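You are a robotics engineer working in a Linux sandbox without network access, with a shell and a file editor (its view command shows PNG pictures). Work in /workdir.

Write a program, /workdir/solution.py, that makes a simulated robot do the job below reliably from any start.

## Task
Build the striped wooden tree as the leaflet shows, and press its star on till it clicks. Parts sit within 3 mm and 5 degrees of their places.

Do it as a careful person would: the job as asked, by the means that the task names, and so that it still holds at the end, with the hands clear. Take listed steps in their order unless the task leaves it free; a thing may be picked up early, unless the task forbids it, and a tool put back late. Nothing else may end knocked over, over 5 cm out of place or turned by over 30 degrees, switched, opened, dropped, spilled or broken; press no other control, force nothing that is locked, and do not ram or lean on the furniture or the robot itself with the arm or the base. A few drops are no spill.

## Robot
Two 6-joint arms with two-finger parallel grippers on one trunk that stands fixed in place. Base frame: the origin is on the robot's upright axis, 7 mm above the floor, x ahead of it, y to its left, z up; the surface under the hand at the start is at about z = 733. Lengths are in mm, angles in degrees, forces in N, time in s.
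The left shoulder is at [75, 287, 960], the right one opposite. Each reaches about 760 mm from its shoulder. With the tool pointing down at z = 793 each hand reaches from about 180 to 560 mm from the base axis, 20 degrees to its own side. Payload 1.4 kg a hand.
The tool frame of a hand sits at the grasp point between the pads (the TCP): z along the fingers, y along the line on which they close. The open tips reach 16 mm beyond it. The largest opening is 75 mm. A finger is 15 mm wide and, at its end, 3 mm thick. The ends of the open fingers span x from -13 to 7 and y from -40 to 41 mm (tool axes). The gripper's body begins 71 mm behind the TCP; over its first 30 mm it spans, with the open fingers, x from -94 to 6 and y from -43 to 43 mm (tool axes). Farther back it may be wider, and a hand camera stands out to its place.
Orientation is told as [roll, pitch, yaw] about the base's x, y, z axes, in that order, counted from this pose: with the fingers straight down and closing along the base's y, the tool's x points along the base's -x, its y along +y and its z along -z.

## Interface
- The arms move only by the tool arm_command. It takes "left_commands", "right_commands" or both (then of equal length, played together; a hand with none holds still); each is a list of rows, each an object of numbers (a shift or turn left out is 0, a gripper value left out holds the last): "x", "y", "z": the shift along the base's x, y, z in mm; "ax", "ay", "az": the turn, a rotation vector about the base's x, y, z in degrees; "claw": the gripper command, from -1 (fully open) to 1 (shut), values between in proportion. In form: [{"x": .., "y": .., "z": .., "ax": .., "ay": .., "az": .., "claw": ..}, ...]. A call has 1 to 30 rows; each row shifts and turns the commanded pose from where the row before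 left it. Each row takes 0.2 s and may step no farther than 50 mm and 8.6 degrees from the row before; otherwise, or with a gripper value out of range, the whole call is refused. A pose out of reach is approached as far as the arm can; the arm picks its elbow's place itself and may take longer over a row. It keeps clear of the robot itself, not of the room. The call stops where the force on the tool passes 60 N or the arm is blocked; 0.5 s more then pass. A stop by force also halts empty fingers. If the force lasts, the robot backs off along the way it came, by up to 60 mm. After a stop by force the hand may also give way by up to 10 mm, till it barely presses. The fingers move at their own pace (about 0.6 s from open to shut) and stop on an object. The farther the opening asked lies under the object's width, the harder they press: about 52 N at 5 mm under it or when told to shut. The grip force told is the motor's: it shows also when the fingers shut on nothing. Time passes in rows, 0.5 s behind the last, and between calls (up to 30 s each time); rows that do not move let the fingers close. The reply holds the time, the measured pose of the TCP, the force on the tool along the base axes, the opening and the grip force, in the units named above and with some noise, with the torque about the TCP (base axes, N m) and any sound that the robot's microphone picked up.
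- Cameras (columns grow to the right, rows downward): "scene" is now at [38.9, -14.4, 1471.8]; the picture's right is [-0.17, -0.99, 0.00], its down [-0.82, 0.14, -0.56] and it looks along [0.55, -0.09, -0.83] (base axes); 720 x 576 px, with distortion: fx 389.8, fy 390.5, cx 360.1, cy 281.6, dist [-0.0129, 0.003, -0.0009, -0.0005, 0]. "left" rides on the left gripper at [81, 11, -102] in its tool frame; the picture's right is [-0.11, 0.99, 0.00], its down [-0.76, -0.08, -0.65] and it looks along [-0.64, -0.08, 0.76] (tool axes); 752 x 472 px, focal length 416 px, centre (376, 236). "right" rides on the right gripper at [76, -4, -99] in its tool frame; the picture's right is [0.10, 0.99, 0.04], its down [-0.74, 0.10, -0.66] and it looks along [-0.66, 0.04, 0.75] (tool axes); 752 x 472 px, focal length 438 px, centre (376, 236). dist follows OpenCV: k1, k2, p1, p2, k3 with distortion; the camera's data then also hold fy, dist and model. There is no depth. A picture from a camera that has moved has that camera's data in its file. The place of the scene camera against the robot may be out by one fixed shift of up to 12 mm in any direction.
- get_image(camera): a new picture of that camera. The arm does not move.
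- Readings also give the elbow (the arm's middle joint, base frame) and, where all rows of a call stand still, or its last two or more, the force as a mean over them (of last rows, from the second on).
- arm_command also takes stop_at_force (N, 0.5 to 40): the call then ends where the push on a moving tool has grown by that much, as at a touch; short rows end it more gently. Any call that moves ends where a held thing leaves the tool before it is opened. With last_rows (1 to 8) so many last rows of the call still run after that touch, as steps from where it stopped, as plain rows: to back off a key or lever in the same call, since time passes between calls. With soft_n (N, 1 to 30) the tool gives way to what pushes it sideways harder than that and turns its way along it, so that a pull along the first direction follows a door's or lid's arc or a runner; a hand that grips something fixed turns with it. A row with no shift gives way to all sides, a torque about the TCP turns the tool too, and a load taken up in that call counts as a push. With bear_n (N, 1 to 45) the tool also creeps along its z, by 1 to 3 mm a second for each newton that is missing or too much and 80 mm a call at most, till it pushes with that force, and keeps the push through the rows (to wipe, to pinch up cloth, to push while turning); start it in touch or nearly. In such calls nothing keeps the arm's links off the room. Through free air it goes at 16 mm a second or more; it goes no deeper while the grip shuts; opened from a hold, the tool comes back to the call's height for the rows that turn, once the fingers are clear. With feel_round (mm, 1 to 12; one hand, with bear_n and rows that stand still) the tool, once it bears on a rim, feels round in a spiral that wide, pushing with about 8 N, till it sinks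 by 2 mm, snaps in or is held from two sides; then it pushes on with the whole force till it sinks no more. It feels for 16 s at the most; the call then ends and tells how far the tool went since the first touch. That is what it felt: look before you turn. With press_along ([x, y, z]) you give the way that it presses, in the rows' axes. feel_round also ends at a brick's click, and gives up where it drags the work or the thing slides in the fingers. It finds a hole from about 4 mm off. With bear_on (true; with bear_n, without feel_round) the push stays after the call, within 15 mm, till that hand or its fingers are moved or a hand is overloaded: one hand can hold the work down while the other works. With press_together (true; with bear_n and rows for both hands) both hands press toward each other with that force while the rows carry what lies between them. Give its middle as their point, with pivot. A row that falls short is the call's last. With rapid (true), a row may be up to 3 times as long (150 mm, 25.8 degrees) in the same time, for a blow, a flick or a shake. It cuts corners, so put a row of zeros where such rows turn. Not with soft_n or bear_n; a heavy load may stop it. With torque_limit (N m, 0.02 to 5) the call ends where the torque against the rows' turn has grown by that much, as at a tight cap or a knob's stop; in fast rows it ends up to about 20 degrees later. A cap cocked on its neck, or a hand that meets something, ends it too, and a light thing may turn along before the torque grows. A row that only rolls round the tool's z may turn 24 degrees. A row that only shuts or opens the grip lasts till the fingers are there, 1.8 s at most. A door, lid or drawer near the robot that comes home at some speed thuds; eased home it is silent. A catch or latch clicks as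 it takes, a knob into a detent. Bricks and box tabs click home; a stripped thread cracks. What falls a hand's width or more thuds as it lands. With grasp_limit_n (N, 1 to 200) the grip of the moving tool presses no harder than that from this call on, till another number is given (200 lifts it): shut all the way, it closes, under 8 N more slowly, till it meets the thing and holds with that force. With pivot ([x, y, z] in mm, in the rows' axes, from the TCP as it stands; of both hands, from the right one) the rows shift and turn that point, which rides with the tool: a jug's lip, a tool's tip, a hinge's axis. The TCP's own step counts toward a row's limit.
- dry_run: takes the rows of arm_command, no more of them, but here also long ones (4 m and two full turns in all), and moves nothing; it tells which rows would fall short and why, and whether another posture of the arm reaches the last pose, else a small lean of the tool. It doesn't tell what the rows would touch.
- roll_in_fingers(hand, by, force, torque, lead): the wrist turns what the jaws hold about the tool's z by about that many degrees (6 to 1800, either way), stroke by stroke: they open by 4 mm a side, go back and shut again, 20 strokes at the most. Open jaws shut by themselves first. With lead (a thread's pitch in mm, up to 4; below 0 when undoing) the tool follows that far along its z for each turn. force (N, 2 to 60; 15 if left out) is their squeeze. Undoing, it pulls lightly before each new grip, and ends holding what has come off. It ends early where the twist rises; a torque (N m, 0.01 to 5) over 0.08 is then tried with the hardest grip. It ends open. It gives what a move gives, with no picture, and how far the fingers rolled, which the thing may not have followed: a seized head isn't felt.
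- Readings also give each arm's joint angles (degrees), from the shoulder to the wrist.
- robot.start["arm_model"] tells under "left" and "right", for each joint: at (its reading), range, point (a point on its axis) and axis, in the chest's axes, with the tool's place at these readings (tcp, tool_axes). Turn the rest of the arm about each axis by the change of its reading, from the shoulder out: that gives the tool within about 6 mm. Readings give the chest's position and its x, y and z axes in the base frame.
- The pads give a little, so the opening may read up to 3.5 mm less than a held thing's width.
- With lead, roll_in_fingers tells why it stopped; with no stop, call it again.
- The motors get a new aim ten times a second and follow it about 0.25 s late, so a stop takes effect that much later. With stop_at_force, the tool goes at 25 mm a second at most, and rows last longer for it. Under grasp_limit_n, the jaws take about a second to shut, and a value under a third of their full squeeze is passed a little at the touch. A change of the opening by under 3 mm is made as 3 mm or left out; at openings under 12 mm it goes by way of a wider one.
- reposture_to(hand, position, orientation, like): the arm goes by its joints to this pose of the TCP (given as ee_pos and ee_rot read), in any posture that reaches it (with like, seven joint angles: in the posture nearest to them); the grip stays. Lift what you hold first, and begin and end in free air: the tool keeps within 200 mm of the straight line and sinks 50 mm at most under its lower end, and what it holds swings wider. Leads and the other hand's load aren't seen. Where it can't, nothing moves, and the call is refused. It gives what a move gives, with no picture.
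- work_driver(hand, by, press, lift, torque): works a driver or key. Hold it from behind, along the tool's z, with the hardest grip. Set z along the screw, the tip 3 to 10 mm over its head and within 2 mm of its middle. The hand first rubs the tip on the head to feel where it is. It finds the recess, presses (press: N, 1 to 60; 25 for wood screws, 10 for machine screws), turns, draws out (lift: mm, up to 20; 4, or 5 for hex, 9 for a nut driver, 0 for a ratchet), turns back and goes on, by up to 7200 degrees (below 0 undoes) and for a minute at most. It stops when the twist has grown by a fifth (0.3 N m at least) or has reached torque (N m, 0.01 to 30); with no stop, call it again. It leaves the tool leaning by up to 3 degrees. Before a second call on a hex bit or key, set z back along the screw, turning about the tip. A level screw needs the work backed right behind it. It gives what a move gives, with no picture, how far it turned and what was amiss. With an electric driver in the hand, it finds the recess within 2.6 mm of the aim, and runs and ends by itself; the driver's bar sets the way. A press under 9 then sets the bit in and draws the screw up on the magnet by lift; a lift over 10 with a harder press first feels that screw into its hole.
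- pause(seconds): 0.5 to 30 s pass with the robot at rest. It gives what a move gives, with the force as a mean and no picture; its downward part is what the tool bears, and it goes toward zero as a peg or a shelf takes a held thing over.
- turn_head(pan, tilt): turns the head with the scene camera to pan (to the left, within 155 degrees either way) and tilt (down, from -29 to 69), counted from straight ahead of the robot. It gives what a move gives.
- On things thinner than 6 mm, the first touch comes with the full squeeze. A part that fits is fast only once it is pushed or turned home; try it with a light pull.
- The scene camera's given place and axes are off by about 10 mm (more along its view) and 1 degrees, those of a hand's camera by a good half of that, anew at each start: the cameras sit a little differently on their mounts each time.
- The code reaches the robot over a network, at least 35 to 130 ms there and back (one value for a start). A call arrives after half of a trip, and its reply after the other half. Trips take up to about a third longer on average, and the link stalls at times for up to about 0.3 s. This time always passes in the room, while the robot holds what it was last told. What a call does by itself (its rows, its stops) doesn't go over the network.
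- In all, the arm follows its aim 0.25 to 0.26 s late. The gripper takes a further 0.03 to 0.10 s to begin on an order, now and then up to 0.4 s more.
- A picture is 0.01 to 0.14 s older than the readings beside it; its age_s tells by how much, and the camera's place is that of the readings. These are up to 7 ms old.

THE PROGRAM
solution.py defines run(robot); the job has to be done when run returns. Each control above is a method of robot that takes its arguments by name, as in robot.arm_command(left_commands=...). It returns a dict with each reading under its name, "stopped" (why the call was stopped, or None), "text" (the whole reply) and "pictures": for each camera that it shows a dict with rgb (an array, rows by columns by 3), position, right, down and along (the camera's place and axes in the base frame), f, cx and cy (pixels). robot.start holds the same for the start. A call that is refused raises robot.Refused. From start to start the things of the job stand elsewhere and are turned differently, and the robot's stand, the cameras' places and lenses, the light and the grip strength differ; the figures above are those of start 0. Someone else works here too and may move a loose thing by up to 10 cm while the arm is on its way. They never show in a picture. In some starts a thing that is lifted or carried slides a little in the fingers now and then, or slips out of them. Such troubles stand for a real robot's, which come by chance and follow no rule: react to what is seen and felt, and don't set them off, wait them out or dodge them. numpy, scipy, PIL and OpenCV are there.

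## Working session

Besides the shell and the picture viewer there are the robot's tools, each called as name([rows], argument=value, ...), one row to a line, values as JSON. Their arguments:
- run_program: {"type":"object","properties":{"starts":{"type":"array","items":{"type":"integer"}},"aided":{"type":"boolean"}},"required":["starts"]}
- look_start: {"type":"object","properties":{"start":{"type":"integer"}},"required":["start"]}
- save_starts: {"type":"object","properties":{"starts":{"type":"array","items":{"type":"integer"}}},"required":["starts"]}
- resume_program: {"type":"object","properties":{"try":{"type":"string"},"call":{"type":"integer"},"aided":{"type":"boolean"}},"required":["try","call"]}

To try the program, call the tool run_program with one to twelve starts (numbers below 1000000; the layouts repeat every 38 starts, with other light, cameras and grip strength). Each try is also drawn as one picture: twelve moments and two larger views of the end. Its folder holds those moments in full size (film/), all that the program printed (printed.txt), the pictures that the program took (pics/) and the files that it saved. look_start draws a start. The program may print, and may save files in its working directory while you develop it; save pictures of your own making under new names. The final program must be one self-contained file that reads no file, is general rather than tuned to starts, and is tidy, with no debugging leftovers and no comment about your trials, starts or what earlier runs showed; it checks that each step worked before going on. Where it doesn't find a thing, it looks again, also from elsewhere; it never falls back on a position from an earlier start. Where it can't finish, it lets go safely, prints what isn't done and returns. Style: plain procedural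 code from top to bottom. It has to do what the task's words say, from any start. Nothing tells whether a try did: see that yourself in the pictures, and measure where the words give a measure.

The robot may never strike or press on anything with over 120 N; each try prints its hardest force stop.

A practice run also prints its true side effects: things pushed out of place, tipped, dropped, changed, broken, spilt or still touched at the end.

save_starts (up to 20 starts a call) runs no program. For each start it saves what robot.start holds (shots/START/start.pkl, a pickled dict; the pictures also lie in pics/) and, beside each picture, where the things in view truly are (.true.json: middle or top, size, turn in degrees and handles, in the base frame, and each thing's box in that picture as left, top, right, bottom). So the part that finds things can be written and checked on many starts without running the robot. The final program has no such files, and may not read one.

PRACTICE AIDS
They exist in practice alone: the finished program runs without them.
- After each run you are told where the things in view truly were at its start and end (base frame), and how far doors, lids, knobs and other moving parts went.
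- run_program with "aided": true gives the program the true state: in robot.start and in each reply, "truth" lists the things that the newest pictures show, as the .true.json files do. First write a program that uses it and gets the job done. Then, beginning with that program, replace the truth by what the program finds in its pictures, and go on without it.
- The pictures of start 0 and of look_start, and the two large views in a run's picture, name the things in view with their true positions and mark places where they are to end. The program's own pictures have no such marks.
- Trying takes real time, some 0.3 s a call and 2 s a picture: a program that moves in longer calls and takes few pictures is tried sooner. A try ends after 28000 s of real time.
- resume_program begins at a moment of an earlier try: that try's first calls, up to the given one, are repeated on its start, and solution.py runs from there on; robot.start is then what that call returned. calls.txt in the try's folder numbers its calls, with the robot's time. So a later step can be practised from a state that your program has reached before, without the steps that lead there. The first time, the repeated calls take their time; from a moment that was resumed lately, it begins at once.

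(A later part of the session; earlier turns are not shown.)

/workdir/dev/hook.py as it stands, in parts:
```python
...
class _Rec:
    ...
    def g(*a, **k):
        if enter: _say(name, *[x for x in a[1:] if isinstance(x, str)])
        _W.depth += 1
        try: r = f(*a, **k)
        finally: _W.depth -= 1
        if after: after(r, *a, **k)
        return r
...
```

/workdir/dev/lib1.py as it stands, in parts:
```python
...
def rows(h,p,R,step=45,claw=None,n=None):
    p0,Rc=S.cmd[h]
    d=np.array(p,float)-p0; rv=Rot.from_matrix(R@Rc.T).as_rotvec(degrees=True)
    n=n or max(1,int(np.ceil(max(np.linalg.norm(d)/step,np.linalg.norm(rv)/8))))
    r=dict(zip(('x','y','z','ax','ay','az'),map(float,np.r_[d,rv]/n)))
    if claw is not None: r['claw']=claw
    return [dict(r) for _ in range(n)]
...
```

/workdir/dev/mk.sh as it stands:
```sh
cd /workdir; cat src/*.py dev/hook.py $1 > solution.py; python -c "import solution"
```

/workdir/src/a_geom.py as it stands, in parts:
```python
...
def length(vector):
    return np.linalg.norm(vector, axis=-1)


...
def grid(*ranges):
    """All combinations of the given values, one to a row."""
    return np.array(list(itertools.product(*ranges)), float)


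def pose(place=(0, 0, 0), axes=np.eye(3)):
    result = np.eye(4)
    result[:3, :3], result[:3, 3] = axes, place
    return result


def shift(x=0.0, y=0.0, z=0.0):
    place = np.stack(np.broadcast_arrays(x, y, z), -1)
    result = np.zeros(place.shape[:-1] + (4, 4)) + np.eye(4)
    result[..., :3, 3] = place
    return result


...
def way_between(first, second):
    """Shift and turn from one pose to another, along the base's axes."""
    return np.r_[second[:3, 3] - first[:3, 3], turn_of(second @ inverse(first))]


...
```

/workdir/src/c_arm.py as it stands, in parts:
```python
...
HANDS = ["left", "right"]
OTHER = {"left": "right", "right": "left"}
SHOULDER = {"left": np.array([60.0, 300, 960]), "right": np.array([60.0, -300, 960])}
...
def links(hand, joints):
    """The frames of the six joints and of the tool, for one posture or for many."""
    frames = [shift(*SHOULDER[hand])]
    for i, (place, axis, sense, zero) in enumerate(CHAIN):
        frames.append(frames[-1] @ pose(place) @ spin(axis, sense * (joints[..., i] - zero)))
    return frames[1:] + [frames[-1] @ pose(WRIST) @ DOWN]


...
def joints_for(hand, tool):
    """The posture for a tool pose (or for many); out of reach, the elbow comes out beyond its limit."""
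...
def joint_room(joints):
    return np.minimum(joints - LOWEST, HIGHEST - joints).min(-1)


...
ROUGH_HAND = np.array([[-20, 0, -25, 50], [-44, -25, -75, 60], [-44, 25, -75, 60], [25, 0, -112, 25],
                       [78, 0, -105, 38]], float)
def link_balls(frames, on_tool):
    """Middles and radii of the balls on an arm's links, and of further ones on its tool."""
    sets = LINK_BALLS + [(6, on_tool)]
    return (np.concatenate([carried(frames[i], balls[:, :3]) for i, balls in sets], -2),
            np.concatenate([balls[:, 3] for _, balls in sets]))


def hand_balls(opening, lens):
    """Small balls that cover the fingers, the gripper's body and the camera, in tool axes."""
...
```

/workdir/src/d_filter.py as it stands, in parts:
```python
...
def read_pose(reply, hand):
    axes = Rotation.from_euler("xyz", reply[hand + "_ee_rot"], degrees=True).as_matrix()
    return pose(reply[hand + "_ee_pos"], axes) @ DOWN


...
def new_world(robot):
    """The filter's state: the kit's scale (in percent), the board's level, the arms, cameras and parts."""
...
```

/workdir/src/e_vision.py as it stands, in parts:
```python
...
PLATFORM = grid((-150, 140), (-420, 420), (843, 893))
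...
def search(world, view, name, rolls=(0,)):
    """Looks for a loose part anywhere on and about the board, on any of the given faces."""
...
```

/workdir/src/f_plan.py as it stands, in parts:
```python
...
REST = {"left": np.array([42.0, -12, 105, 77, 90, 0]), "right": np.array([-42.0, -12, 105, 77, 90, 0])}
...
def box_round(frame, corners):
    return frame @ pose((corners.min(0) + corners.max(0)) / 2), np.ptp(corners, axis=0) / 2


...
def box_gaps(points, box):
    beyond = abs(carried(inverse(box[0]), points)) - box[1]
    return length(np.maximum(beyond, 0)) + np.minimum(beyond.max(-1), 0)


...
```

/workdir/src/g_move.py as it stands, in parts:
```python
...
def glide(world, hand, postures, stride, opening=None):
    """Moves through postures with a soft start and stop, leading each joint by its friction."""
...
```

```bash
cd /workdir && cat runs/013_start17/out.txt | cut -c1-170 | sed -n 1,125p
```

```text
   2     5 survey
   3     5  look scene 0  
   3     5 calibrate
   6    12  look left 7  
   9    16  look left 6  
  12    21  look left 6  
  15    25  look left 9  
  19    34  look right 9  
  22    38  look right 8  
  25    43  look right 8  
  28    47  look right 7  
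  29    51  survey
  30    51   look scene 11  
  30    51 carry_foot
  30    51  pick left foot
  33    57   look left 7  
  34    58   fingers 26 26.5 0.0
  36    61   look left 0  
  37    64   slid [ 0.3 -0.6  6.  -0.5 -0.3 -0. ] F [0.7, -0.2, 0.6]
  38    64   look left 1  
  41    68   settled left True [ 0.1 -0.4 -0.4  0.6  0.5  0.7]
  42    69   fingers 0 6.1 54.6
  43    71   slid [ -5.6   4.6 -22.5   2.2   2.7  -0.2] F [0.3, -0.6, -4.1]
  44    71   look left 0  
  44    71  put_down left foot
  46    74   look left 1  
  47    77   slid [-2.9  4.2 -1.2  0.9  1.   0.1] F [-3.5, 1.0, 2.2]
  47    77   let_go left foot
  48    79    fingers 26 26.3 0.2
  49    81    slid [-0.2 -1.5 -3.7 -0.   0.1  0.1] F [0.1, 0.1, -1.6]
  50    81   look left 0  
  50    81 survey
  53    87  look scene 11  
  53    87 pick right trunk
  57    96  look right 8  
  58    98  fingers 52 52.0 0.1
  60   100  look right 8  
  61   100  look right 8  
  62   100  look right 8  
  63   103  slid [-1.3  0.7  4.   0.2  0.1  0.3] F [0.6, -0.8, 1.1]
  64   103  look right 6 !orange:0.93/32 
  67   107  settled right True [0.1 0.5 1.5 0.7 1.  0.1]
  68   108  fingers 0 30.8 54.9
  69   110  slid [ -2.7  -5.1 -10.   -1.4   0.7   0.1] F [-0.7, -0.4, -0.9]
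  70   110  look right 8 trunk:0.80/3 inhand [-0.  12.3 24.1]
  70   110 thread right trunk
  75   126  line_up right trunk
  76   126   look right 5 trunk:0.97/5 inhand [-0.1 11.1 24.2] post [-1.  -0.5 33.6  4.1 -0.2 -0.1]
  77   126   look left 8 trunk:1.00/3 inhand [-0.1 10.6 24. ] post [-0.4 -1.4 34.3  4.1 -0.2 -0.6]
  78   128   slid [ 1.5  1.5 -2.  -0.1 -0.2  0.1] F [0.2, 0.0, 0.4]
  85   136   settled trunk True [ 0.3  0.6 -0.6  0.1  0.1  0.1]
  86   136   look right 5 trunk:0.97/0 inhand [-0.1 10.8 24.1] post [-0.3  0.1  5.6 -0.1 -0.   0. ]
  87   136   look left 8 trunk:1.00/1 inhand [-0.2 10.9 24.1] post [-0.3  0.5  5.5 -0.2 -0.  -0. ]
  87   136  dip right trunk
  90   139  look right 4 trunk:0.54/1 inhand [-0.2  9.9 23.8] post [  0.9   0.8 -14.   -1.2   1.5   0.2]
  91   139  look left 8 trunk:1.00/2 inhand [-0.3 10.1 23.9] post [  0.6   1.1 -14.   -1.2   1.5   0.1]
  92   144  slid [ 0.4  0.5  2.5  0.  -0.4 -0.1] F [-0.7, 0.1, 1.4]
  92   144  let_go right trunk
  93   146   fingers 51 50.8 0.1
  94   148   slid [-0.6 -1.2 -5.7 -0.4  0.3  0.4] F [0.2, -0.2, -1.4]
  95   148  look left 8  
  95   148 survey
  99   161  look scene 11  
  99   161 pick left green
 102   166  look left 1  
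 103   168  fingers 42 42.7 0.0
 105   170  look left 1  
 106   174  slid [-1.1  0.9 -0.2  0.2  0.1  0. ] F [-0.9, 0.7, 1.4]
 107   174  look left 2  
 107   174  settled left True [-0.1 -0.4  0.7  0.  -0.  -0.1]
 108   175  fingers 0 21.4 54.6
 109   178  slid [-0.2  1.  -1.9  0.2  0.3  0.1] F [-0.5, 0.0, -2.0]
 110   178  look left 1 green:0.97/2 inhand [-62.9  -0.3  19.5]
 110   178 thread left green
 114   191  line_up left green
 115   191   look left 6 green:0.96/0 inhand [-62.3  -0.3  19.2] post [-4.3  0.2 29.3  0.5  0.6 -0.2]
 116   191   look right 7 green:0.98/1 inhand [-63.6  -0.2  19.9] post [-2.7 -0.  28.7  0.5  0.3 -0.2]
 117   194   slid [ 0.1 -0.5 -0.7  0.   0.1 -0. ] F [0.8, -1.2, 0.5]
 117   194   settled green True [ 0.  -0.5 -0.8  0.   0.1 -0. ]
 118   194   look left 6 green:0.96/1 inhand [-62.7  -0.3  19.3] post [-2.5 -1.9  5.9  0.1  0.5 -0.2]
 119   194   look right 7 green:0.98/4 inhand [-63.6  -0.2  20. ] post [-1.3 -2.   5.4  0.1  0.2 -0.2]
 120   195   settled green True [ 0.1 -0.5 -1.5  0.3 -0.  -0.1]
 121   195   look left 6 green:0.96/1 inhand [-62.7  -0.3  19.3] post [-1.6 -1.1  6.2  0.3  0.3 -0.1]
 122   195   look right 7 green:0.98/4 inhand [-63.5  -0.2  20. ] post [-0.5 -1.2  5.7  0.3 -0.  -0.1]
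 123   197   settled green True [-0.4 -0.  -1.9  0.3  0.1  0.1]
 124   197   look left 6 green:0.96/1 inhand [-62.7  -0.2  19.3] post [-1.7 -0.4  5.8  0.3  0.4  0.1]
 125   197   look right 7 green:0.98/4 inhand [-63.5  -0.2  20. ] post [-0.7 -0.6  5.4  0.3  0.   0.1]
 125   197  dip left green
 128   200  look left 6 green:0.93/0 inhand [-62.7  -0.2  19.4] post [ -1.7   0.5 -11.7   1.9   1.6   0.2]
 129   200  look right 7 green:0.96/10 inhand [-64.6  -0.2  20.5] post [  0.5   0.4 -12.9   1.7   1.3   0.2]
 130   206  slid [-0.  -0.1  1.   0.3  0.   0.5] F [0.5, 0.6, 0.5]
 130   206  let_go left green
 131   207   fingers 41 41.2 0.0
 132   209   slid [ 0.9  0.2 -1.2 -0.1  0.1  0.2] F [-0.6, 0.0, -1.1]
 133   209  look right 7  
 133   209 survey
 138   223  look scene 10  
 138   223 pick right red
 141   228  look right 3  
 142   230  fingers 42 42.7 0.1
 144   232  look right 2  
 145   235  slid [-0.   0.5  1.9 -0.2 -0.1 -0.1] F [-2.6, -0.2, 0.9]
 146   235  look right 2  
 147   236  settled right True [-1.2  0.5 -0.9  0.3  0.2  0.1]
 148   237  fingers 0 21.8 54.7
 149   240  slid [-4.9  0.1 -9.1 -0.1  0.9  0. ] F [-0.5, -0.1, -1.6]
 150   240  look right 3 red:0.95/4 inhand [-56.3  -0.1  16.8]
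 150   240 thread right red
 153   251  line_up right red
 154   251   look right 3 red:0.94/2 inhand [-55.8   0.   16.6] post [-4.6  1.1 26.1 -0.1  0.9  0.4]
 155   251   look left 9 red:0.94/4 inhand [-56.1  -0.   16.8] post [-3.4  1.6 24.8 -0.2  0.9 -0. ]
 156   254   slid [-1.3  0.8 -1.8 -0.1  0.5  0.1] F [0.0, 0.8, -0.5]
 159   257   settled red True [ 0.6  0.3 -0.9 -0.3 -0.2 -0.2]
 160   257   look right 3 red:0.95/2 inhand [-55.9   0.1  16.6] post [ 0.5  0.5  6.7 -0.1 -0.4  0.2]
 161   257   look left 9 red:1.00/4 inhand [-57.3   0.   16.8] post [ 2.1  0.6  6.6 -0.1 -0.4  0. ]
 165   262   settled red True [ 0.3 -0.2 -1.6 -0.1  0.1 -0.2]
 166   262   look right 3 red:0.91/2 inhand [-56.5   0.   16.8] post [-1.5  1.3  5.7 -0.1  0.   0.3]
 167   262   look left 9 red:1.00/0 inhand [-56.9   0.   16.9] post [-0.5  1.1  5.6 -0.1  0.   0.2]
 170   266   settled red True [-0.1 -0.4 -0.8 -0.3 -0.2 -0.2]
 171   266   look right 3 red:0.93/0 inhand [-56.3   0.   16.7] post [-1.3 -0.5  6.1 -0.3 -0.1 -0. ]
 172   266   look left 9 red:1.00/1 inhand [-56.9  -0.   16.9] post [-0.3 -0.5  5.8 -0.3 -0.1 -0.1]
 172   266  dip right red
 174   268  look right 4 red:0.96/0 inhand [-56.6   0.   16.7] post [ -1.1  -0.5 -11.2  -1.7   1.2  -0.1]
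 175   268  look left 9 red:1.00/2 inhand [-57.1  -0.1  16.8] post [ -0.4  -0.5 -11.4  -1.7   1.2  -0.2]
 176   273  slid [ 0.3  0.7 -0.1 -0.1 -0.4 -0.5] F [1.3, 0.0, 1.8]
```

View /workdir/runs/013_start17/film.png

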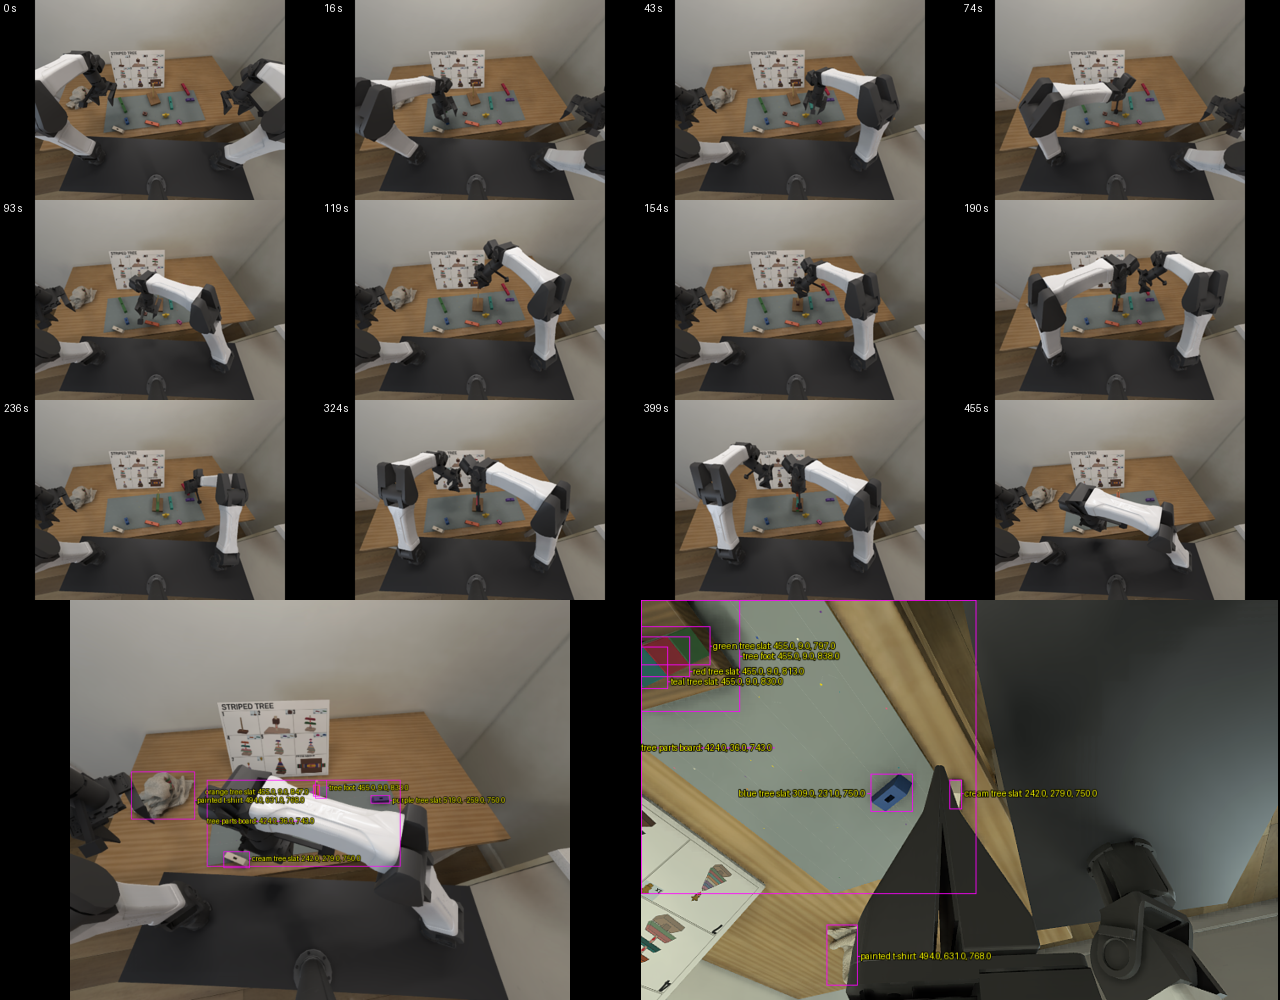

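```bash
cd /workdir && tail -22 runs/013_start17/out.txt | cut -c1-420; grep -c . runs/013_start17/out.txt; grep '>>>' runs/013_start17/out.txt | cut -c1-200 | head -3; cat runs/013_start17/printed.txt | tail -3; ls runs/013_start17; tail -5 runs/013_start17/calls.txt | cut -c1-300
```

```text
 270   440  look right 2  
 271   440  look right 2  
 272   440  look right 2  
 273   441   >>> [('right hand out of reach, approached as far as the arm can', "row 1 (row 1: the arm would meet the robot's body; short by 16.0 mm and 1.0 degrees)")]
 273   441  slid [ -5.3 -13.8  46.2  -1.    0.8   0. ] F [-0.3, 1.1, 0.3]
 274   441  look right 2  
 284   453  settled right False [ -47.4 -193.9  169.6  -36.7    9.6   -0.6]
 285   455  fingers 0 0.0 40.2
 285   455  SETBACK the fingers did not close on the cream part
Traceback (most recent call last):
  File "solution.py", line 1525, in run
    try: _run(_Rec(robot))
         ~~~~^^^^^^^^^^^^^
  File "solution.py", line 1462, in run
    pick(world, hand, name, grasp)
    ~~~~^^^^^^^^^^^^^^^^^^^^^^^^^^
  File "solution.py", line 1486, in g
    try: r = f(*a, **k)
             ~^^^^^^^^^
  File "solution.py", line 1321, in pick
    raise Setback(f"the fingers did not close on the {name} part")
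<run_path>.Setback: the fingers did not close on the cream part
212
 273   441   >>> [('right hand out of reach, approached as far as the arm can', "row 1 (row 1: the arm would meet the robot's body; short by 16.0 mm and 1.0 degrees)")]
<run_path>.Setback: the fingers did not close on the cream part
calls.txt
film
film.png
out.txt
pics
printed.txt
rec.pkl
solution.py
281 449.7 s arm_command
282 450.8 s arm_command
283 452.0 s arm_command
284 453.4 s arm_command
285 454.9 s arm_command
```

```bash
cd /workdir && cat > /tmp/q.py <<'EOF'
exec(open('/workdir/dev/load.py').read())
f=open('runs/013_start17/rec.pkl','rb');L=[]
while True:
    try: L.append(pickle.load(f))
    except EOFError: break
for i in (269,273,274,275,276):
    n,k,v=L[i]
    if n!='arm_command': continue
    print(i,v['stopped'],v['text'][-600:] if i in(273,275) else '')
    q=joints_for('right',read_pose(v,'right'));print(q,v['right_joint angles'])
    m,r=link_balls(links('right',q),ROUGH_HAND)
    print(box_gaps(m,box_round(np.eye(4),PLATFORM))-r)
    print(box_gaps(m,box_round(np.eye(4), grid((-150, 40), (-50, 50), (890, 1550))))-r)
    o,orad=link_balls(links('left',joints_for('left',read_pose(v,'left'))),ROUGH_HAND)
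    print((length(m[:,None]-o)-r[:,None]-orad).min(1))
print(L[93][2]['text']);print(L[93][2].keys())
EOF
python /tmp/q.py
```

```text
269 None 
[75.28 51.86 70.45 17.23 90.52  5.32] [75.3, 51.8, 0.0, 70.5, 17.2, 90.5, 5.3]
[ 48.17  75.35 102.52 129.69 156.87 184.04 209.79 189.84 170.2  151.01 132.43 114.68  94.58  67.8   66.76  53.54  42.97  18.6   33.07 -10.01  16.48 -10.94]
[154.07 123.18  94.04  68.    47.68  37.37  56.05  64.56  73.16  86.99 107.29 131.77 188.69 162.24 178.78 193.04 207.55 227.84 213.74 196.73 168.64 126.15]
[459.73 423.18 387.27 351.7  316.76 282.72 224.41 198.46 173.12 148.49 126.29 104.23  65.55  77.33  81.95  79.54  80.98 105.62  87.8   43.41 125.57 150.04]
273 None e_pos: [207.6, 272.0, 831.9]
right_ee_rot: [4.2, -40.7, 68.1]
right_force: [-0.3, 1.1, 0.3]
right_moment: [0.0, 0.0, 0.0]
right_grip_width: 41.9
right_finger_force: 0.0
right_joint angles: [75.3, 51.9, 0.0, 70.6, 16.7, 90.5, 5.4]
right_elbow: [118.1, -80.1, 1122.9]
right hand out of reach, approached as far as the arm can: row 1 (row 1: the arm would meet the robot's body; short by 16.0 mm and 1.0 degrees)
right joints allow a turn about the tool's z of: [110.0, -10.0]
chest position: [-0.1, 0.2, 960.0]
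chest axes: [[1.0, 0.0, 0.0], [0.0, 1.0, 0.0], [0.0, 0.0, 1.0]]
head pan, tilt: [2.6, 59.7]
[75.26 51.85 70.59 16.68 90.48  5.43] [75.3, 51.9, 0.0, 70.6, 16.7, 90.5, 5.4]
[ 48.18  75.36 102.53 129.71 156.89 184.07 209.66 189.64 169.93 150.67 132.03 114.22  94.66  67.71  66.76  53.68  43.23  18.89  33.38  -9.6   16.62 -10.79]
[154.08 123.2   94.07  68.04  47.73  37.43  56.14  64.65  73.23  87.03 107.27 131.7  188.73 162.44 179.06 193.43 208.06 228.82 214.39 197.45 169.34 127.04]
[459.73 423.19 387.29 351.72 316.8  282.76 224.45 198.54 173.26 148.65 126.54 104.46  65.71  77.39  81.98  79.53  80.92 105.36  87.72  43.23 125.3  149.66]
275 None ip_width: 75.1
left_finger_force: 0.0
left_joint angles: [-41.6, -11.9, 0.0, 104.9, 76.8, 90.3, 0.7]
left_elbow: [34.0, 277.3, 1217.9]
right_ee_pos: [205.3, 258.5, 850.3]
right_ee_rot: [3.4, -39.3, 68.3]
right_force: [0.7, 1.2, -1.1]
right_moment: [0.02, 0.01, 0.0]
right_grip_width: 41.9
right_finger_force: 0.1
right_joint angles: [75.3, 48.1, 0.0, 72.3, 20.1, 91.1, 5.5]
right_elbow: [115.1, -89.9, 1136.0]
right joints allow a turn about the tool's z of: [110.0, -30.0]
chest position: [-0.1, 0.2, 960.0]
chest axes: [[1.0, 0.0, 0.0], [0.0, 1.0, 0.0], [0.0, 0.0, 1.0]]
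head pan, tilt: [2.6, 59.7]
[75.31 48.16 72.26 20.17 91.05  5.42] [75.3, 48.1, 0.0, 72.3, 20.1, 91.1, 5.5]
[ 50.35  79.7  109.05 138.4  167.75 197.1  225.22 206.34 187.68 169.43 151.68 134.61 111.85  85.32  83.42  68.37  55.17  16.56  37.51   0.29  22.3  -13.78]
[155.73 126.36  98.46  73.09  52.19  39.16  52.96  61.62  70.28  82.03 101.14 125.17 180.75 154.21 170.48 184.38 198.53 216.3  204.53 186.96 159.48 114.69]
[461.24 425.99 391.81 357.26 324.26 290.85 232.96 206.15 179.75 155.22 130.78 110.05  69.82  81.86  84.76  79.48  77.97  94.25  81.76  35.47 121.47 144.86]
276 None 
[75.31 45.08 72.44 24.87 90.92  5.48] [75.3, 45.1, 0.0, 72.5, 24.8, 90.9, 5.5]
[ 52.07  83.14 114.21 145.28 176.34 207.41 239.09 221.95 204.95 188.31 172.12 156.49 130.49 104.79 102.1   85.41  69.98  13.63  44.92  14.14  35.94 -13.95]
[157.21 129.21 102.48  77.83  56.78  41.95  50.16  59.05  67.93  78.41  96.53 120.36 174.43 147.54 163.37 176.55 189.99 204.97 195.44 177.1  150.39 105.19]
[462.62 428.6  395.64 362.49 330.29 298.69 241.32 212.89 186.4  159.65 136.01 112.45  72.62  86.4   90.02  81.86  77.24  83.75  77.3   29.6  119.34 141.32]
t: 145.5
left_ee_pos: [474.0, 147.8, 944.1]
left_ee_rot: [4.1, -39.9, -91.8]
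left_force: [1.3, 0.7, -0.7]
left_mean force: [0.08, -0.26, -0.3]
left_moment: [-0.01, 0.01, 0.01]
left_grip_width: 74.7
left_finger_force: 0.0
left_joint angles: [11.1, 28.1, 0.0, 80.5, 58.6, 51.7, -74.7]
left_elbow: [201.9, 271.8, 1193.0]
right_ee_pos: [449.5, 12.9, 878.8]
right_ee_rot: [-5.8, -39.6, 93.8]
right_force: [-0.2, -0.5, 0.0]
right_mean force: [0.01, 0.11, -0.02]
right_moment: [0.02, 0.01, 0.0]
right_grip_width: 50.8
right_finger_force: 0.1
right_joint angles: [32.5, 35.4, 0.0, 85.7, 31.7, 59.5, -51.7]
right_elbow: [205.9, -207.0, 1175.1]
right joints allow a turn about the tool's z of: [170.0, -60.0]
chest position: [-0.1, 0.2, 960.0]
chest axes: [[1.0, 0.0, 0.0], [0.0, 1.0, 0.0], [0.0, 0.0, 1.0]]
head pan, tilt: [2.6, 59.7]
dict_keys(['stopped', 'text', 't', 'left_ee_pos', 'left_ee_rot', 'left_force', 'left_mean force', 'left_moment', 'left_grip_width', 'left_finger_force', 'left_joint angles', 'left_elbow', 'right_ee_pos', 'right_ee_rot', 'right_force', 'right_mean force', 'right_moment', 'right_grip_width', 'right_finger_force', 'right_joint angles', 'right_elbow', "right joints allow a turn about the tool's z of", 'chest position', 'chest axes', 'head pan, tilt', 'pictures'])
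```

```bash
cd /workdir && cat > dev/probe.py <<'EOF'


def run(robot):
    import re
    world = new_world(robot)
    for hand in HANDS: glide(world, hand, REST[hand], 50)
    rng = np.random.default_rng(0); out = []
    P = box_round(np.eye(4), PLATFORM); M = box_round(np.eye(4), grid((-150, 40), (-50, 50), (890, 1550)))
    def gaps(hand, q):
        m, r = link_balls(links(hand, q), hand_balls(75, world.arms[hand].bracket))
        o, orad = link_balls(links(OTHER[hand], world.arms[OTHER[hand]].joints), ROUGH_HAND)
        m2, r2 = link_balls(links(hand, q), ROUGH_HAND)
        return np.stack([(box_gaps(m, P) - r).min(-1), (box_gaps(m, M) - r).min(-1), (length(m2[..., :, None, :] - o) - r2[:, None] - orad).min((-1, -2))], -1)
    for kind, count in ((0, 140), (1, 40), (2, 120)):
        if kind == 2:
            glide(world, 'right', np.array([30., 25, 80, 45, 70, -40]), 50)
        k = 0
        while k < count:
            hand = 'left' if kind == 2 else HANDS[k % 2]
            q = rng.uniform([-100, -20, 40, -60, 40, -115], [100, 100, 170, 85, 140, 115], (300, 6))
            t = links(hand, q)[-1]; g = gaps(hand, q)
            ok = (t[:, 2, 2] < -0.6) & (t[:, 2, 3] > 745) & (t[:, 2, 3] < 1100) & (t[:, 0, 3] > (170 if kind != 1 else 0)) & (abs(g[:, kind] + (15 if kind < 2 else 40)) < 10)
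            if not ok.any(): continue
            q1 = q[ok][0]
            q0 = q1.copy()
            if kind == 0: q0 = joints_for(hand, shift(60, 0, 50) @ links(hand, q1)[-1])
            else: q0[0] += (25 if hand == 'left' else -25)
            if joint_room(q0) < 3 or gaps(hand, q0).min() < 40: continue
            mid = np.r_[q0[0] if kind == 0 else world.arms[hand].joints[0], 10, 80, 70, 90, q0[5] / 2]
            qs = np.vstack([mid, (mid + q0) / 2, np.linspace(q0, q1, 28)])
            a = world.arms[hand].aim; rows = []
            for tool in links(hand, qs)[-1]:
                rows.append(dict(zip(("x", "y", "z", "ax", "ay", "az"), way_between(a, tool).tolist()))); a = tool
            try: r = robot.dry_run(**{hand + '_commands': rows})
            except robot.Refused as e: print(e); k += 1; continue
            out.append((kind, hand, qs, r['text'], world.arms[OTHER[hand]].joints, world.arms[hand].bracket)); k += 1
    pickle.dump(out, open('probe.pkl', 'wb'))
    print(out[0][3][:900])
EOF
sh dev/mk.sh dev/probe.py
```

```text
(no output)
```

run_program(starts=[17])

```text
start 17: the program ran to its end; ended at 49 s after 303 calls; force stops 0; side effects: none; picture: runs/014_start17/film.png
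truly, at the start (base frame, mm): tree foot middle [513.0, 47.0, 838.0], turned 23.0 degrees; tree trunk middle [370.0, 102.0, 754.0], turned 77.0 degrees; green tree slat middle [445.0, 290.0, 750.0], turned 31.0 degrees; red tree slat middle [633.0, -230.0, 749.0], turned 18.0 degrees; teal tree slat middle [483.0, -95.0, 750.0], turned 7.0 degrees; orange tree slat middle [298.0, 45.0, 750.0], turned -102.0 degrees; cream tree slat middle [242.0, 279.0, 750.0], turned 71.0 degrees; purple tree slat middle [519.0, -259.0, 750.0], turned -83.0 degrees; blue tree slat middle [309.0, 231.0, 750.0], turned 28.0 degrees; pink tree slat middle [317.0, -154.0, 750.0], turned -134.0 degrees; tree star middle [356.0, -52.0, 773.0], turned 97.0 degrees; tree parts board middle [424.0, 36.0, 743.0], turned -80.0 degrees; painted t-shirt middle [494.0, 631.0, 768.0], its own corners (two of the hem, then the upper outer ends) [[570.0, 650.0, 738.0], [501.0, 628.0, 738.0], [427.0, 719.0, 737.0], [562.0, 566.0, 737.0]], the middle of its top edge [407.0, 637.0, 741.0], 20% lying open; tree leaflet middle [720.0, 177.0, 869.0], turned -84.0 degrees
truly, at the end (base frame, mm): tree foot middle [513.0, 47.0, 838.0], turned 23.0 degrees; tree trunk middle [370.0, 102.0, 754.0], turned 77.0 degrees; green tree slat middle [445.0, 290.0, 750.0], turned 31.0 degrees; red tree slat middle [633.0, -230.0, 749.0], turned 18.0 degrees; teal tree slat middle [483.0, -95.0, 750.0], turned 7.0 degrees; orange tree slat middle [298.0, 45.0, 750.0], turned -102.0 degrees; cream tree slat middle [242.0, 279.0, 750.0], turned 71.0 degrees; purple tree slat middle [519.0, -259.0, 750.0], turned -83.0 degrees; blue tree slat middle [309.0, 231.0, 750.0], turned 28.0 degrees; pink tree slat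 middle [317.0, -154.0, 750.0], turned -134.0 degrees; tree star middle [356.0, -52.0, 773.0], turned 97.0 degrees; tree parts board middle [424.0, 36.0, 743.0], turned -80.0 degrees; tree leaflet middle [720.0, 177.0, 869.0], turned -84.0 degrees; painted t-shirt middle [494.0, 631.0, 768.0], its own corners (two of the hem, then the upper outer ends) [[570.0, 650.0, 738.0], [501.0, 628.0, 738.0], [427.0, 719.0, 737.0], [562.0, 566.0, 737.0]], the middle of its top edge [407.0, 637.0, 741.0], 20% lying open
left hand would fall short: row 26, 27, 28, 29, 30 (row 26: the arm would meet the robot's body; short by 4.0 mm and 0.0 degrees; no clear posture reaches the last pose from here; it does with the tool turned by [-11.0, -2.0, -10.0] degrees about the base axes)
```

```bash
cd /workdir && cat > /tmp/q.py <<'EOF'
exec(open('/workdir/dev/load.py').read())
import re,collections
out=pickle.load(open('runs/014_start17/probe.pkl','rb'))
P = box_round(np.eye(4), PLATFORM); M = box_round(np.eye(4), grid((-150, 40), (-50, 50), (890, 1550)))
C=collections.Counter();R={0:[],1:[],2:[]}
for kind,hand,qs,text,oq,br in out:
    m=re.search(r'\(row (\d+): ([^;]*);',text)
    C[kind,m.group(2) if m else text[:40], bool(m and int(m.group(1))<=3)]+=1
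    i=int(m.group(1))-1 if m else 29
    if i<3 or (m and 'meet' not in m.group(2)): continue
    q=qs[i];mm,r=link_balls(links(hand,q),hand_balls(75,br))
    if kind<2:
        g=box_gaps(mm,[P,M][kind])-r;j=g.argmin();n=len(g)
        R[kind].append((round(g[j]),'link%d'%j if j<17 else 'cam' if j==n-1 else 'hand',bool(m),np.round(mm[j])))
    else:
        o, orad = link_balls(links(OTHER[hand], oq), ROUGH_HAND);m2, r2 = link_balls(links(hand, q), ROUGH_HAND)
        g=length(m2[:,None]-o)-r2[:,None]-orad;R[2].append((round(g.min()),tuple(map(int,np.unravel_index(g.argmin(),g.shape))),bool(m)))
print(C)
for k in (0,1):
    for grp in sorted(set(x[1] for x in R[k])): print(k,grp,'fail at',sorted(x[0] for x in R[k] if x[1]==grp and x[2]),'ok at',sorted(x[0] for x in R[k] if x[1]==grp and not x[2]))
print(sorted([x[:2] for x in R[2] if x[2]])[-25:])
EOF
python /tmp/q.py
```

```text
Counter({(0, "the arm would meet the robot's body", False): 92, (2, 'the arm would meet the other arm', False): 78, (0, 'every row is in reach', False): 48, (2, 'every row is in reach', False): 42, (1, 'every row is in reach', False): 23, (1, "the arm would meet the robot's body", False): 11, (1, 'the arm would meet the other arm', False): 6})
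0 cam fail at [-8, -8, -8, -1, -1, -1, -1, -1, -1, 0, 2, 4, 12, 12, 14, 17, 18, 20] ok at [-23, -23, -23, -22, -21, -21, -20, -18, -17, -17, -17, -16, -15, -14, -14, -14, -13, -13, -12, -12, -12, -12, -11, -11, -10, -10, -10, -8, -8, -7, -6, -6, -6, -5]
0 hand fail at [-12, -12, -10, -9, -9, -8, -7, -7, -6, -6, -6, -5, -5, -4, -4, -3, -3, -1, -1, 0, 0, 0, 0, 0, 0, 2, 2, 3, 3, 3, 4, 5, 5, 5, 6, 6, 8, 9, 9, 10, 10, 11, 11, 11, 12, 13, 13, 13, 13, 13, 14, 15, 17, 19, 20, 22, 22, 26, 28, 45, 54] ok at [-20, -18, -17, -15, -14, -13, -11, -9, -9, -7, -7, -6, -6, -6]
0 link11 fail at [-7] ok at []
0 link13 fail at [-18, -17, -7, -6, -4, -1, 0, 0, 5, 8, 22] ok at []
0 link16 fail at [10] ok at []
1 cam fail at [15, 19, 22, 26] ok at [-24, -18, -11, -10, -6]
1 hand fail at [] ok at [-20, -11, -11, -8, -7, -5, -5]
1 link12 fail at [] ok at [-12]
1 link13 fail at [] ok at [-20, -14, -12, -7, -7]
1 link4 fail at [58] ok at []
1 link5 fail at [54, 69] ok at []
1 link6 fail at [-3, 2, 5, 16, 21, 29, 39, 48] ok at [-11]
1 link7 fail at [7, 63] ok at []
1 link8 fail at [] ok at [-22, -17]
1 link9 fail at [] ok at [-22, -13]
[(-8, (21, 17)), (-7, (11, 19)), (-7, (12, 17)), (-7, (12, 17)), (-7, (12, 19)), (-7, (12, 19)), (-6, (11, 19)), (-6, (12, 18)), (-5, (12, 19)), (-4, (12, 17)), (-4, (12, 19)), (-3, (11, 19)), (-3, (12, 17)), (-3, (12, 19)), (-2, (12, 19)), (-2, (12, 19)), (-1, (11, 19)), (-1, (12, 17)), (-1, (12, 17)), (-1, (12, 18)), (0, (12, 17)), (5, (11, 18)), (5, (11, 19)), (6, (11, 18)), (7, (12, 17))]
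```

```bash
cd /workdir && cat >> /tmp/q.py <<'EOF'
print('----')
for x in sorted(R[0],key=lambda x:-x[0])[:22]: print(x)
print([ (x[0],x[3].tolist()) for x in R[0] if not x[2]][:14])
for kind,hand,qs,text,oq,br in out:
    m=re.search(r'\(row (\d+): ([^;]*);',text)
    if kind==1 and m and 'body' in m.group(2):
        q=qs[int(m.group(1))-1];mm,r=link_balls(links(hand,q),hand_balls(75,br));print(hand,q,(box_gaps(mm,P)-r).min().round(),(box_gaps(mm,M)-r).min().round())
EOF
python /tmp/q.py | sed -n '/----/,$p'
```

```text
----
(54, 'hand', True, array([189., 367., 917.]))
(45, 'hand', True, array([ 166., -216.,  932.]))
(28, 'hand', True, array([185.,  19., 861.]))
(26, 'hand', True, array([181., 241., 906.]))
(22, 'link13', True, array([205., -13., 906.]))
(22, 'hand', True, array([163., 356., 840.]))
(22, 'hand', True, array([ 163., -141.,  851.]))
(20, 'hand', True, array([156., 248., 917.]))
(20, 'cam', True, array([ 119., -246.,  934.]))
(19, 'hand', True, array([160., 246., 856.]))
(18, 'cam', True, array([179., 213., 879.]))
(17, 'cam', True, array([ 174., -320.,  911.]))
(17, 'hand', True, array([158., 311., 867.]))
(15, 'hand', True, array([156., 171., 866.]))
(14, 'cam', True, array([ 175., -273.,  854.]))
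(14, 'hand', True, array([ 170., -340.,  902.]))
(13, 'hand', True, array([170.,  90., 875.]))
(13, 'hand', True, array([154.,  25., 897.]))
(13, 'hand', True, array([ 154., -170.,  875.]))
(13, 'hand', True, array([ 154., -117.,  885.]))
(13, 'hand', True, array([ 154., -373.,  883.]))
(12, 'hand', True, array([ 153., -250.,  883.]))
[(-6, [136.0, -138.0, 908.0]), (-21, [140.0, 290.0, 881.0]), (-14, [147.0, -384.0, 888.0]), (-18, [143.0, 221.0, 865.0]), (-22, [139.0, 172.0, 871.0]), (-13, [148.0, -335.0, 891.0]), (-6, [95.0, 432.0, 902.0]), (-23, [122.0, 285.0, 891.0]), (-12, [123.0, -172.0, 902.0]), (-20, [141.0, 131.0, 878.0]), (-17, [113.0, 31.0, 877.0]), (-14, [147.0, -166.0, 872.0]), (-8, [153.0, 289.0, 884.0]), (-13, [121.0, 5.0, 881.0])]
right [ 63.82  14.24 125.     2.61  77.3   88.91] 9.0 26.0
left [-73.13  41.28 105.14  -0.18  65.21  -2.66] 13.0 54.0
right [ 54.67   5.56 139.09   2.7   65.62  63.93] 19.0 19.0
left [-79.31  41.2   83.94  83.49  74.22 101.  ] -25.0 29.0
right [ 71.08  21.85 103.36  48.17 102.84  38.7 ] 3.0 22.0
left [-70.3   22.65 120.92  20.22  68.52  20.66] 23.0 63.0
right [ 69.4   38.19 111.23 -11.26  94.75 -44.33] 23.0 69.0
left [-70.28  62.04  61.44  68.49  87.01  96.33] 20.0 58.0
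right [ 68.94  -3.8  145.47   2.42 103.11 114.08] -11.0 15.0
left [-74.01  31.29 113.19  17.28  57.2   67.41] 16.0 48.0
right [ 83.72  26.7  107.12  27.52 121.09 -61.92] -25.0 7.0
```

```bash
cd /workdir && cat > /tmp/q2.py <<'EOF'
exec(open('/workdir/dev/load.py').read())
import re
out=pickle.load(open('runs/014_start17/probe.pkl','rb'))
P = box_round(np.eye(4), PLATFORM); M = box_round(np.eye(4), grid((-150, 40), (-50, 50), (890, 1550)))
R=[]
for kind,hand,qs,text,oq,br in out:
    m=re.search(r'\(row (\d+): ([^;]*);',text)
    if not(m and 'body' in m.group(2)): continue
    q=qs[int(m.group(1))-1];mm,r=link_balls(links(hand,q),ROUGH_HAND)
    B=box_round(pose(SHOULDER[hand]),grid((-50,50),(-50,50),(-70,40)))
    g=np.array([box_gaps(mm,b)-r for b in (P,M,B)]);g[2,:8]=99;j=np.unravel_index(g.argmin(),g.shape);R.append((round(g.min()),int(j[0]),int(j[1])))
print(sorted(R))
EOF
python /tmp/q2.py
```

```text
[(-40, 0, 19), (-39, 0, 19), (-32, 0, 19), (-31, 0, 19), (-29, 0, 18), (-28, 0, 19), (-24, 0, 19), (-24, 0, 19), (-23, 0, 19), (-23, 0, 19), (-19, 0, 19), (-19, 0, 21), (-18, 0, 13), (-18, 0, 18), (-18, 2, 21), (-17, 0, 13), (-17, 0, 18), (-16, 0, 19), (-15, 0, 18), (-15, 0, 18), (-15, 0, 18), (-15, 0, 21), (-15, 0, 21), (-13, 0, 21), (-13, 0, 21), (-13, 2, 21), (-12, 0, 19), (-12, 2, 21), (-11, 0, 18), (-11, 0, 21), (-10, 0, 18), (-10, 0, 18), (-10, 0, 18), (-10, 0, 21), (-10, 0, 21), (-9, 0, 17), (-9, 0, 18), (-9, 0, 18), (-9, 0, 19), (-7, 0, 11), (-7, 0, 13), (-7, 0, 18), (-6, 0, 13), (-6, 0, 19), (-6, 0, 21), (-6, 0, 21), (-6, 0, 21), (-5, 0, 19), (-5, 0, 19), (-5, 2, 21), (-4, 0, 13), (-4, 0, 18), (-4, 0, 18), (-4, 0, 18), (-4, 0, 18), (-4, 0, 21), (-3, 0, 19), (-3, 0, 21), (-2, 0, 17), (-2, 0, 19), (-2, 0, 19), (-2, 0, 19), (-2, 0, 21), (-2, 0, 21), (-1, 0, 13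), (-1, 0, 18), (-1, 0, 18), (0, 0, 13), (0, 0, 13), (1, 0, 18), (1, 0, 19), (2, 0, 17), (2, 0, 18), (2, 0, 19), (2, 0, 19), (3, 0, 18), (4, 0, 18), (4, 0, 19), (4, 0, 19), (4, 2, 18), (5, 0, 13), (5, 0, 19), (6, 0, 18), (6, 0, 18), (7, 0, 17), (7, 0, 18), (8, 0, 13), (9, 0, 17), (9, 0, 19), (9, 0, 21), (10, 0, 19), (10, 0, 21), (11, 0, 19), (11, 0, 19), (11, 2, 19), (12, 0, 18), (12, 0, 21), (13, 0, 17), (13, 0, 18), (17, 0, 18), (17, 0, 21), (20, 0, 18), (23, 0, 19)]
```

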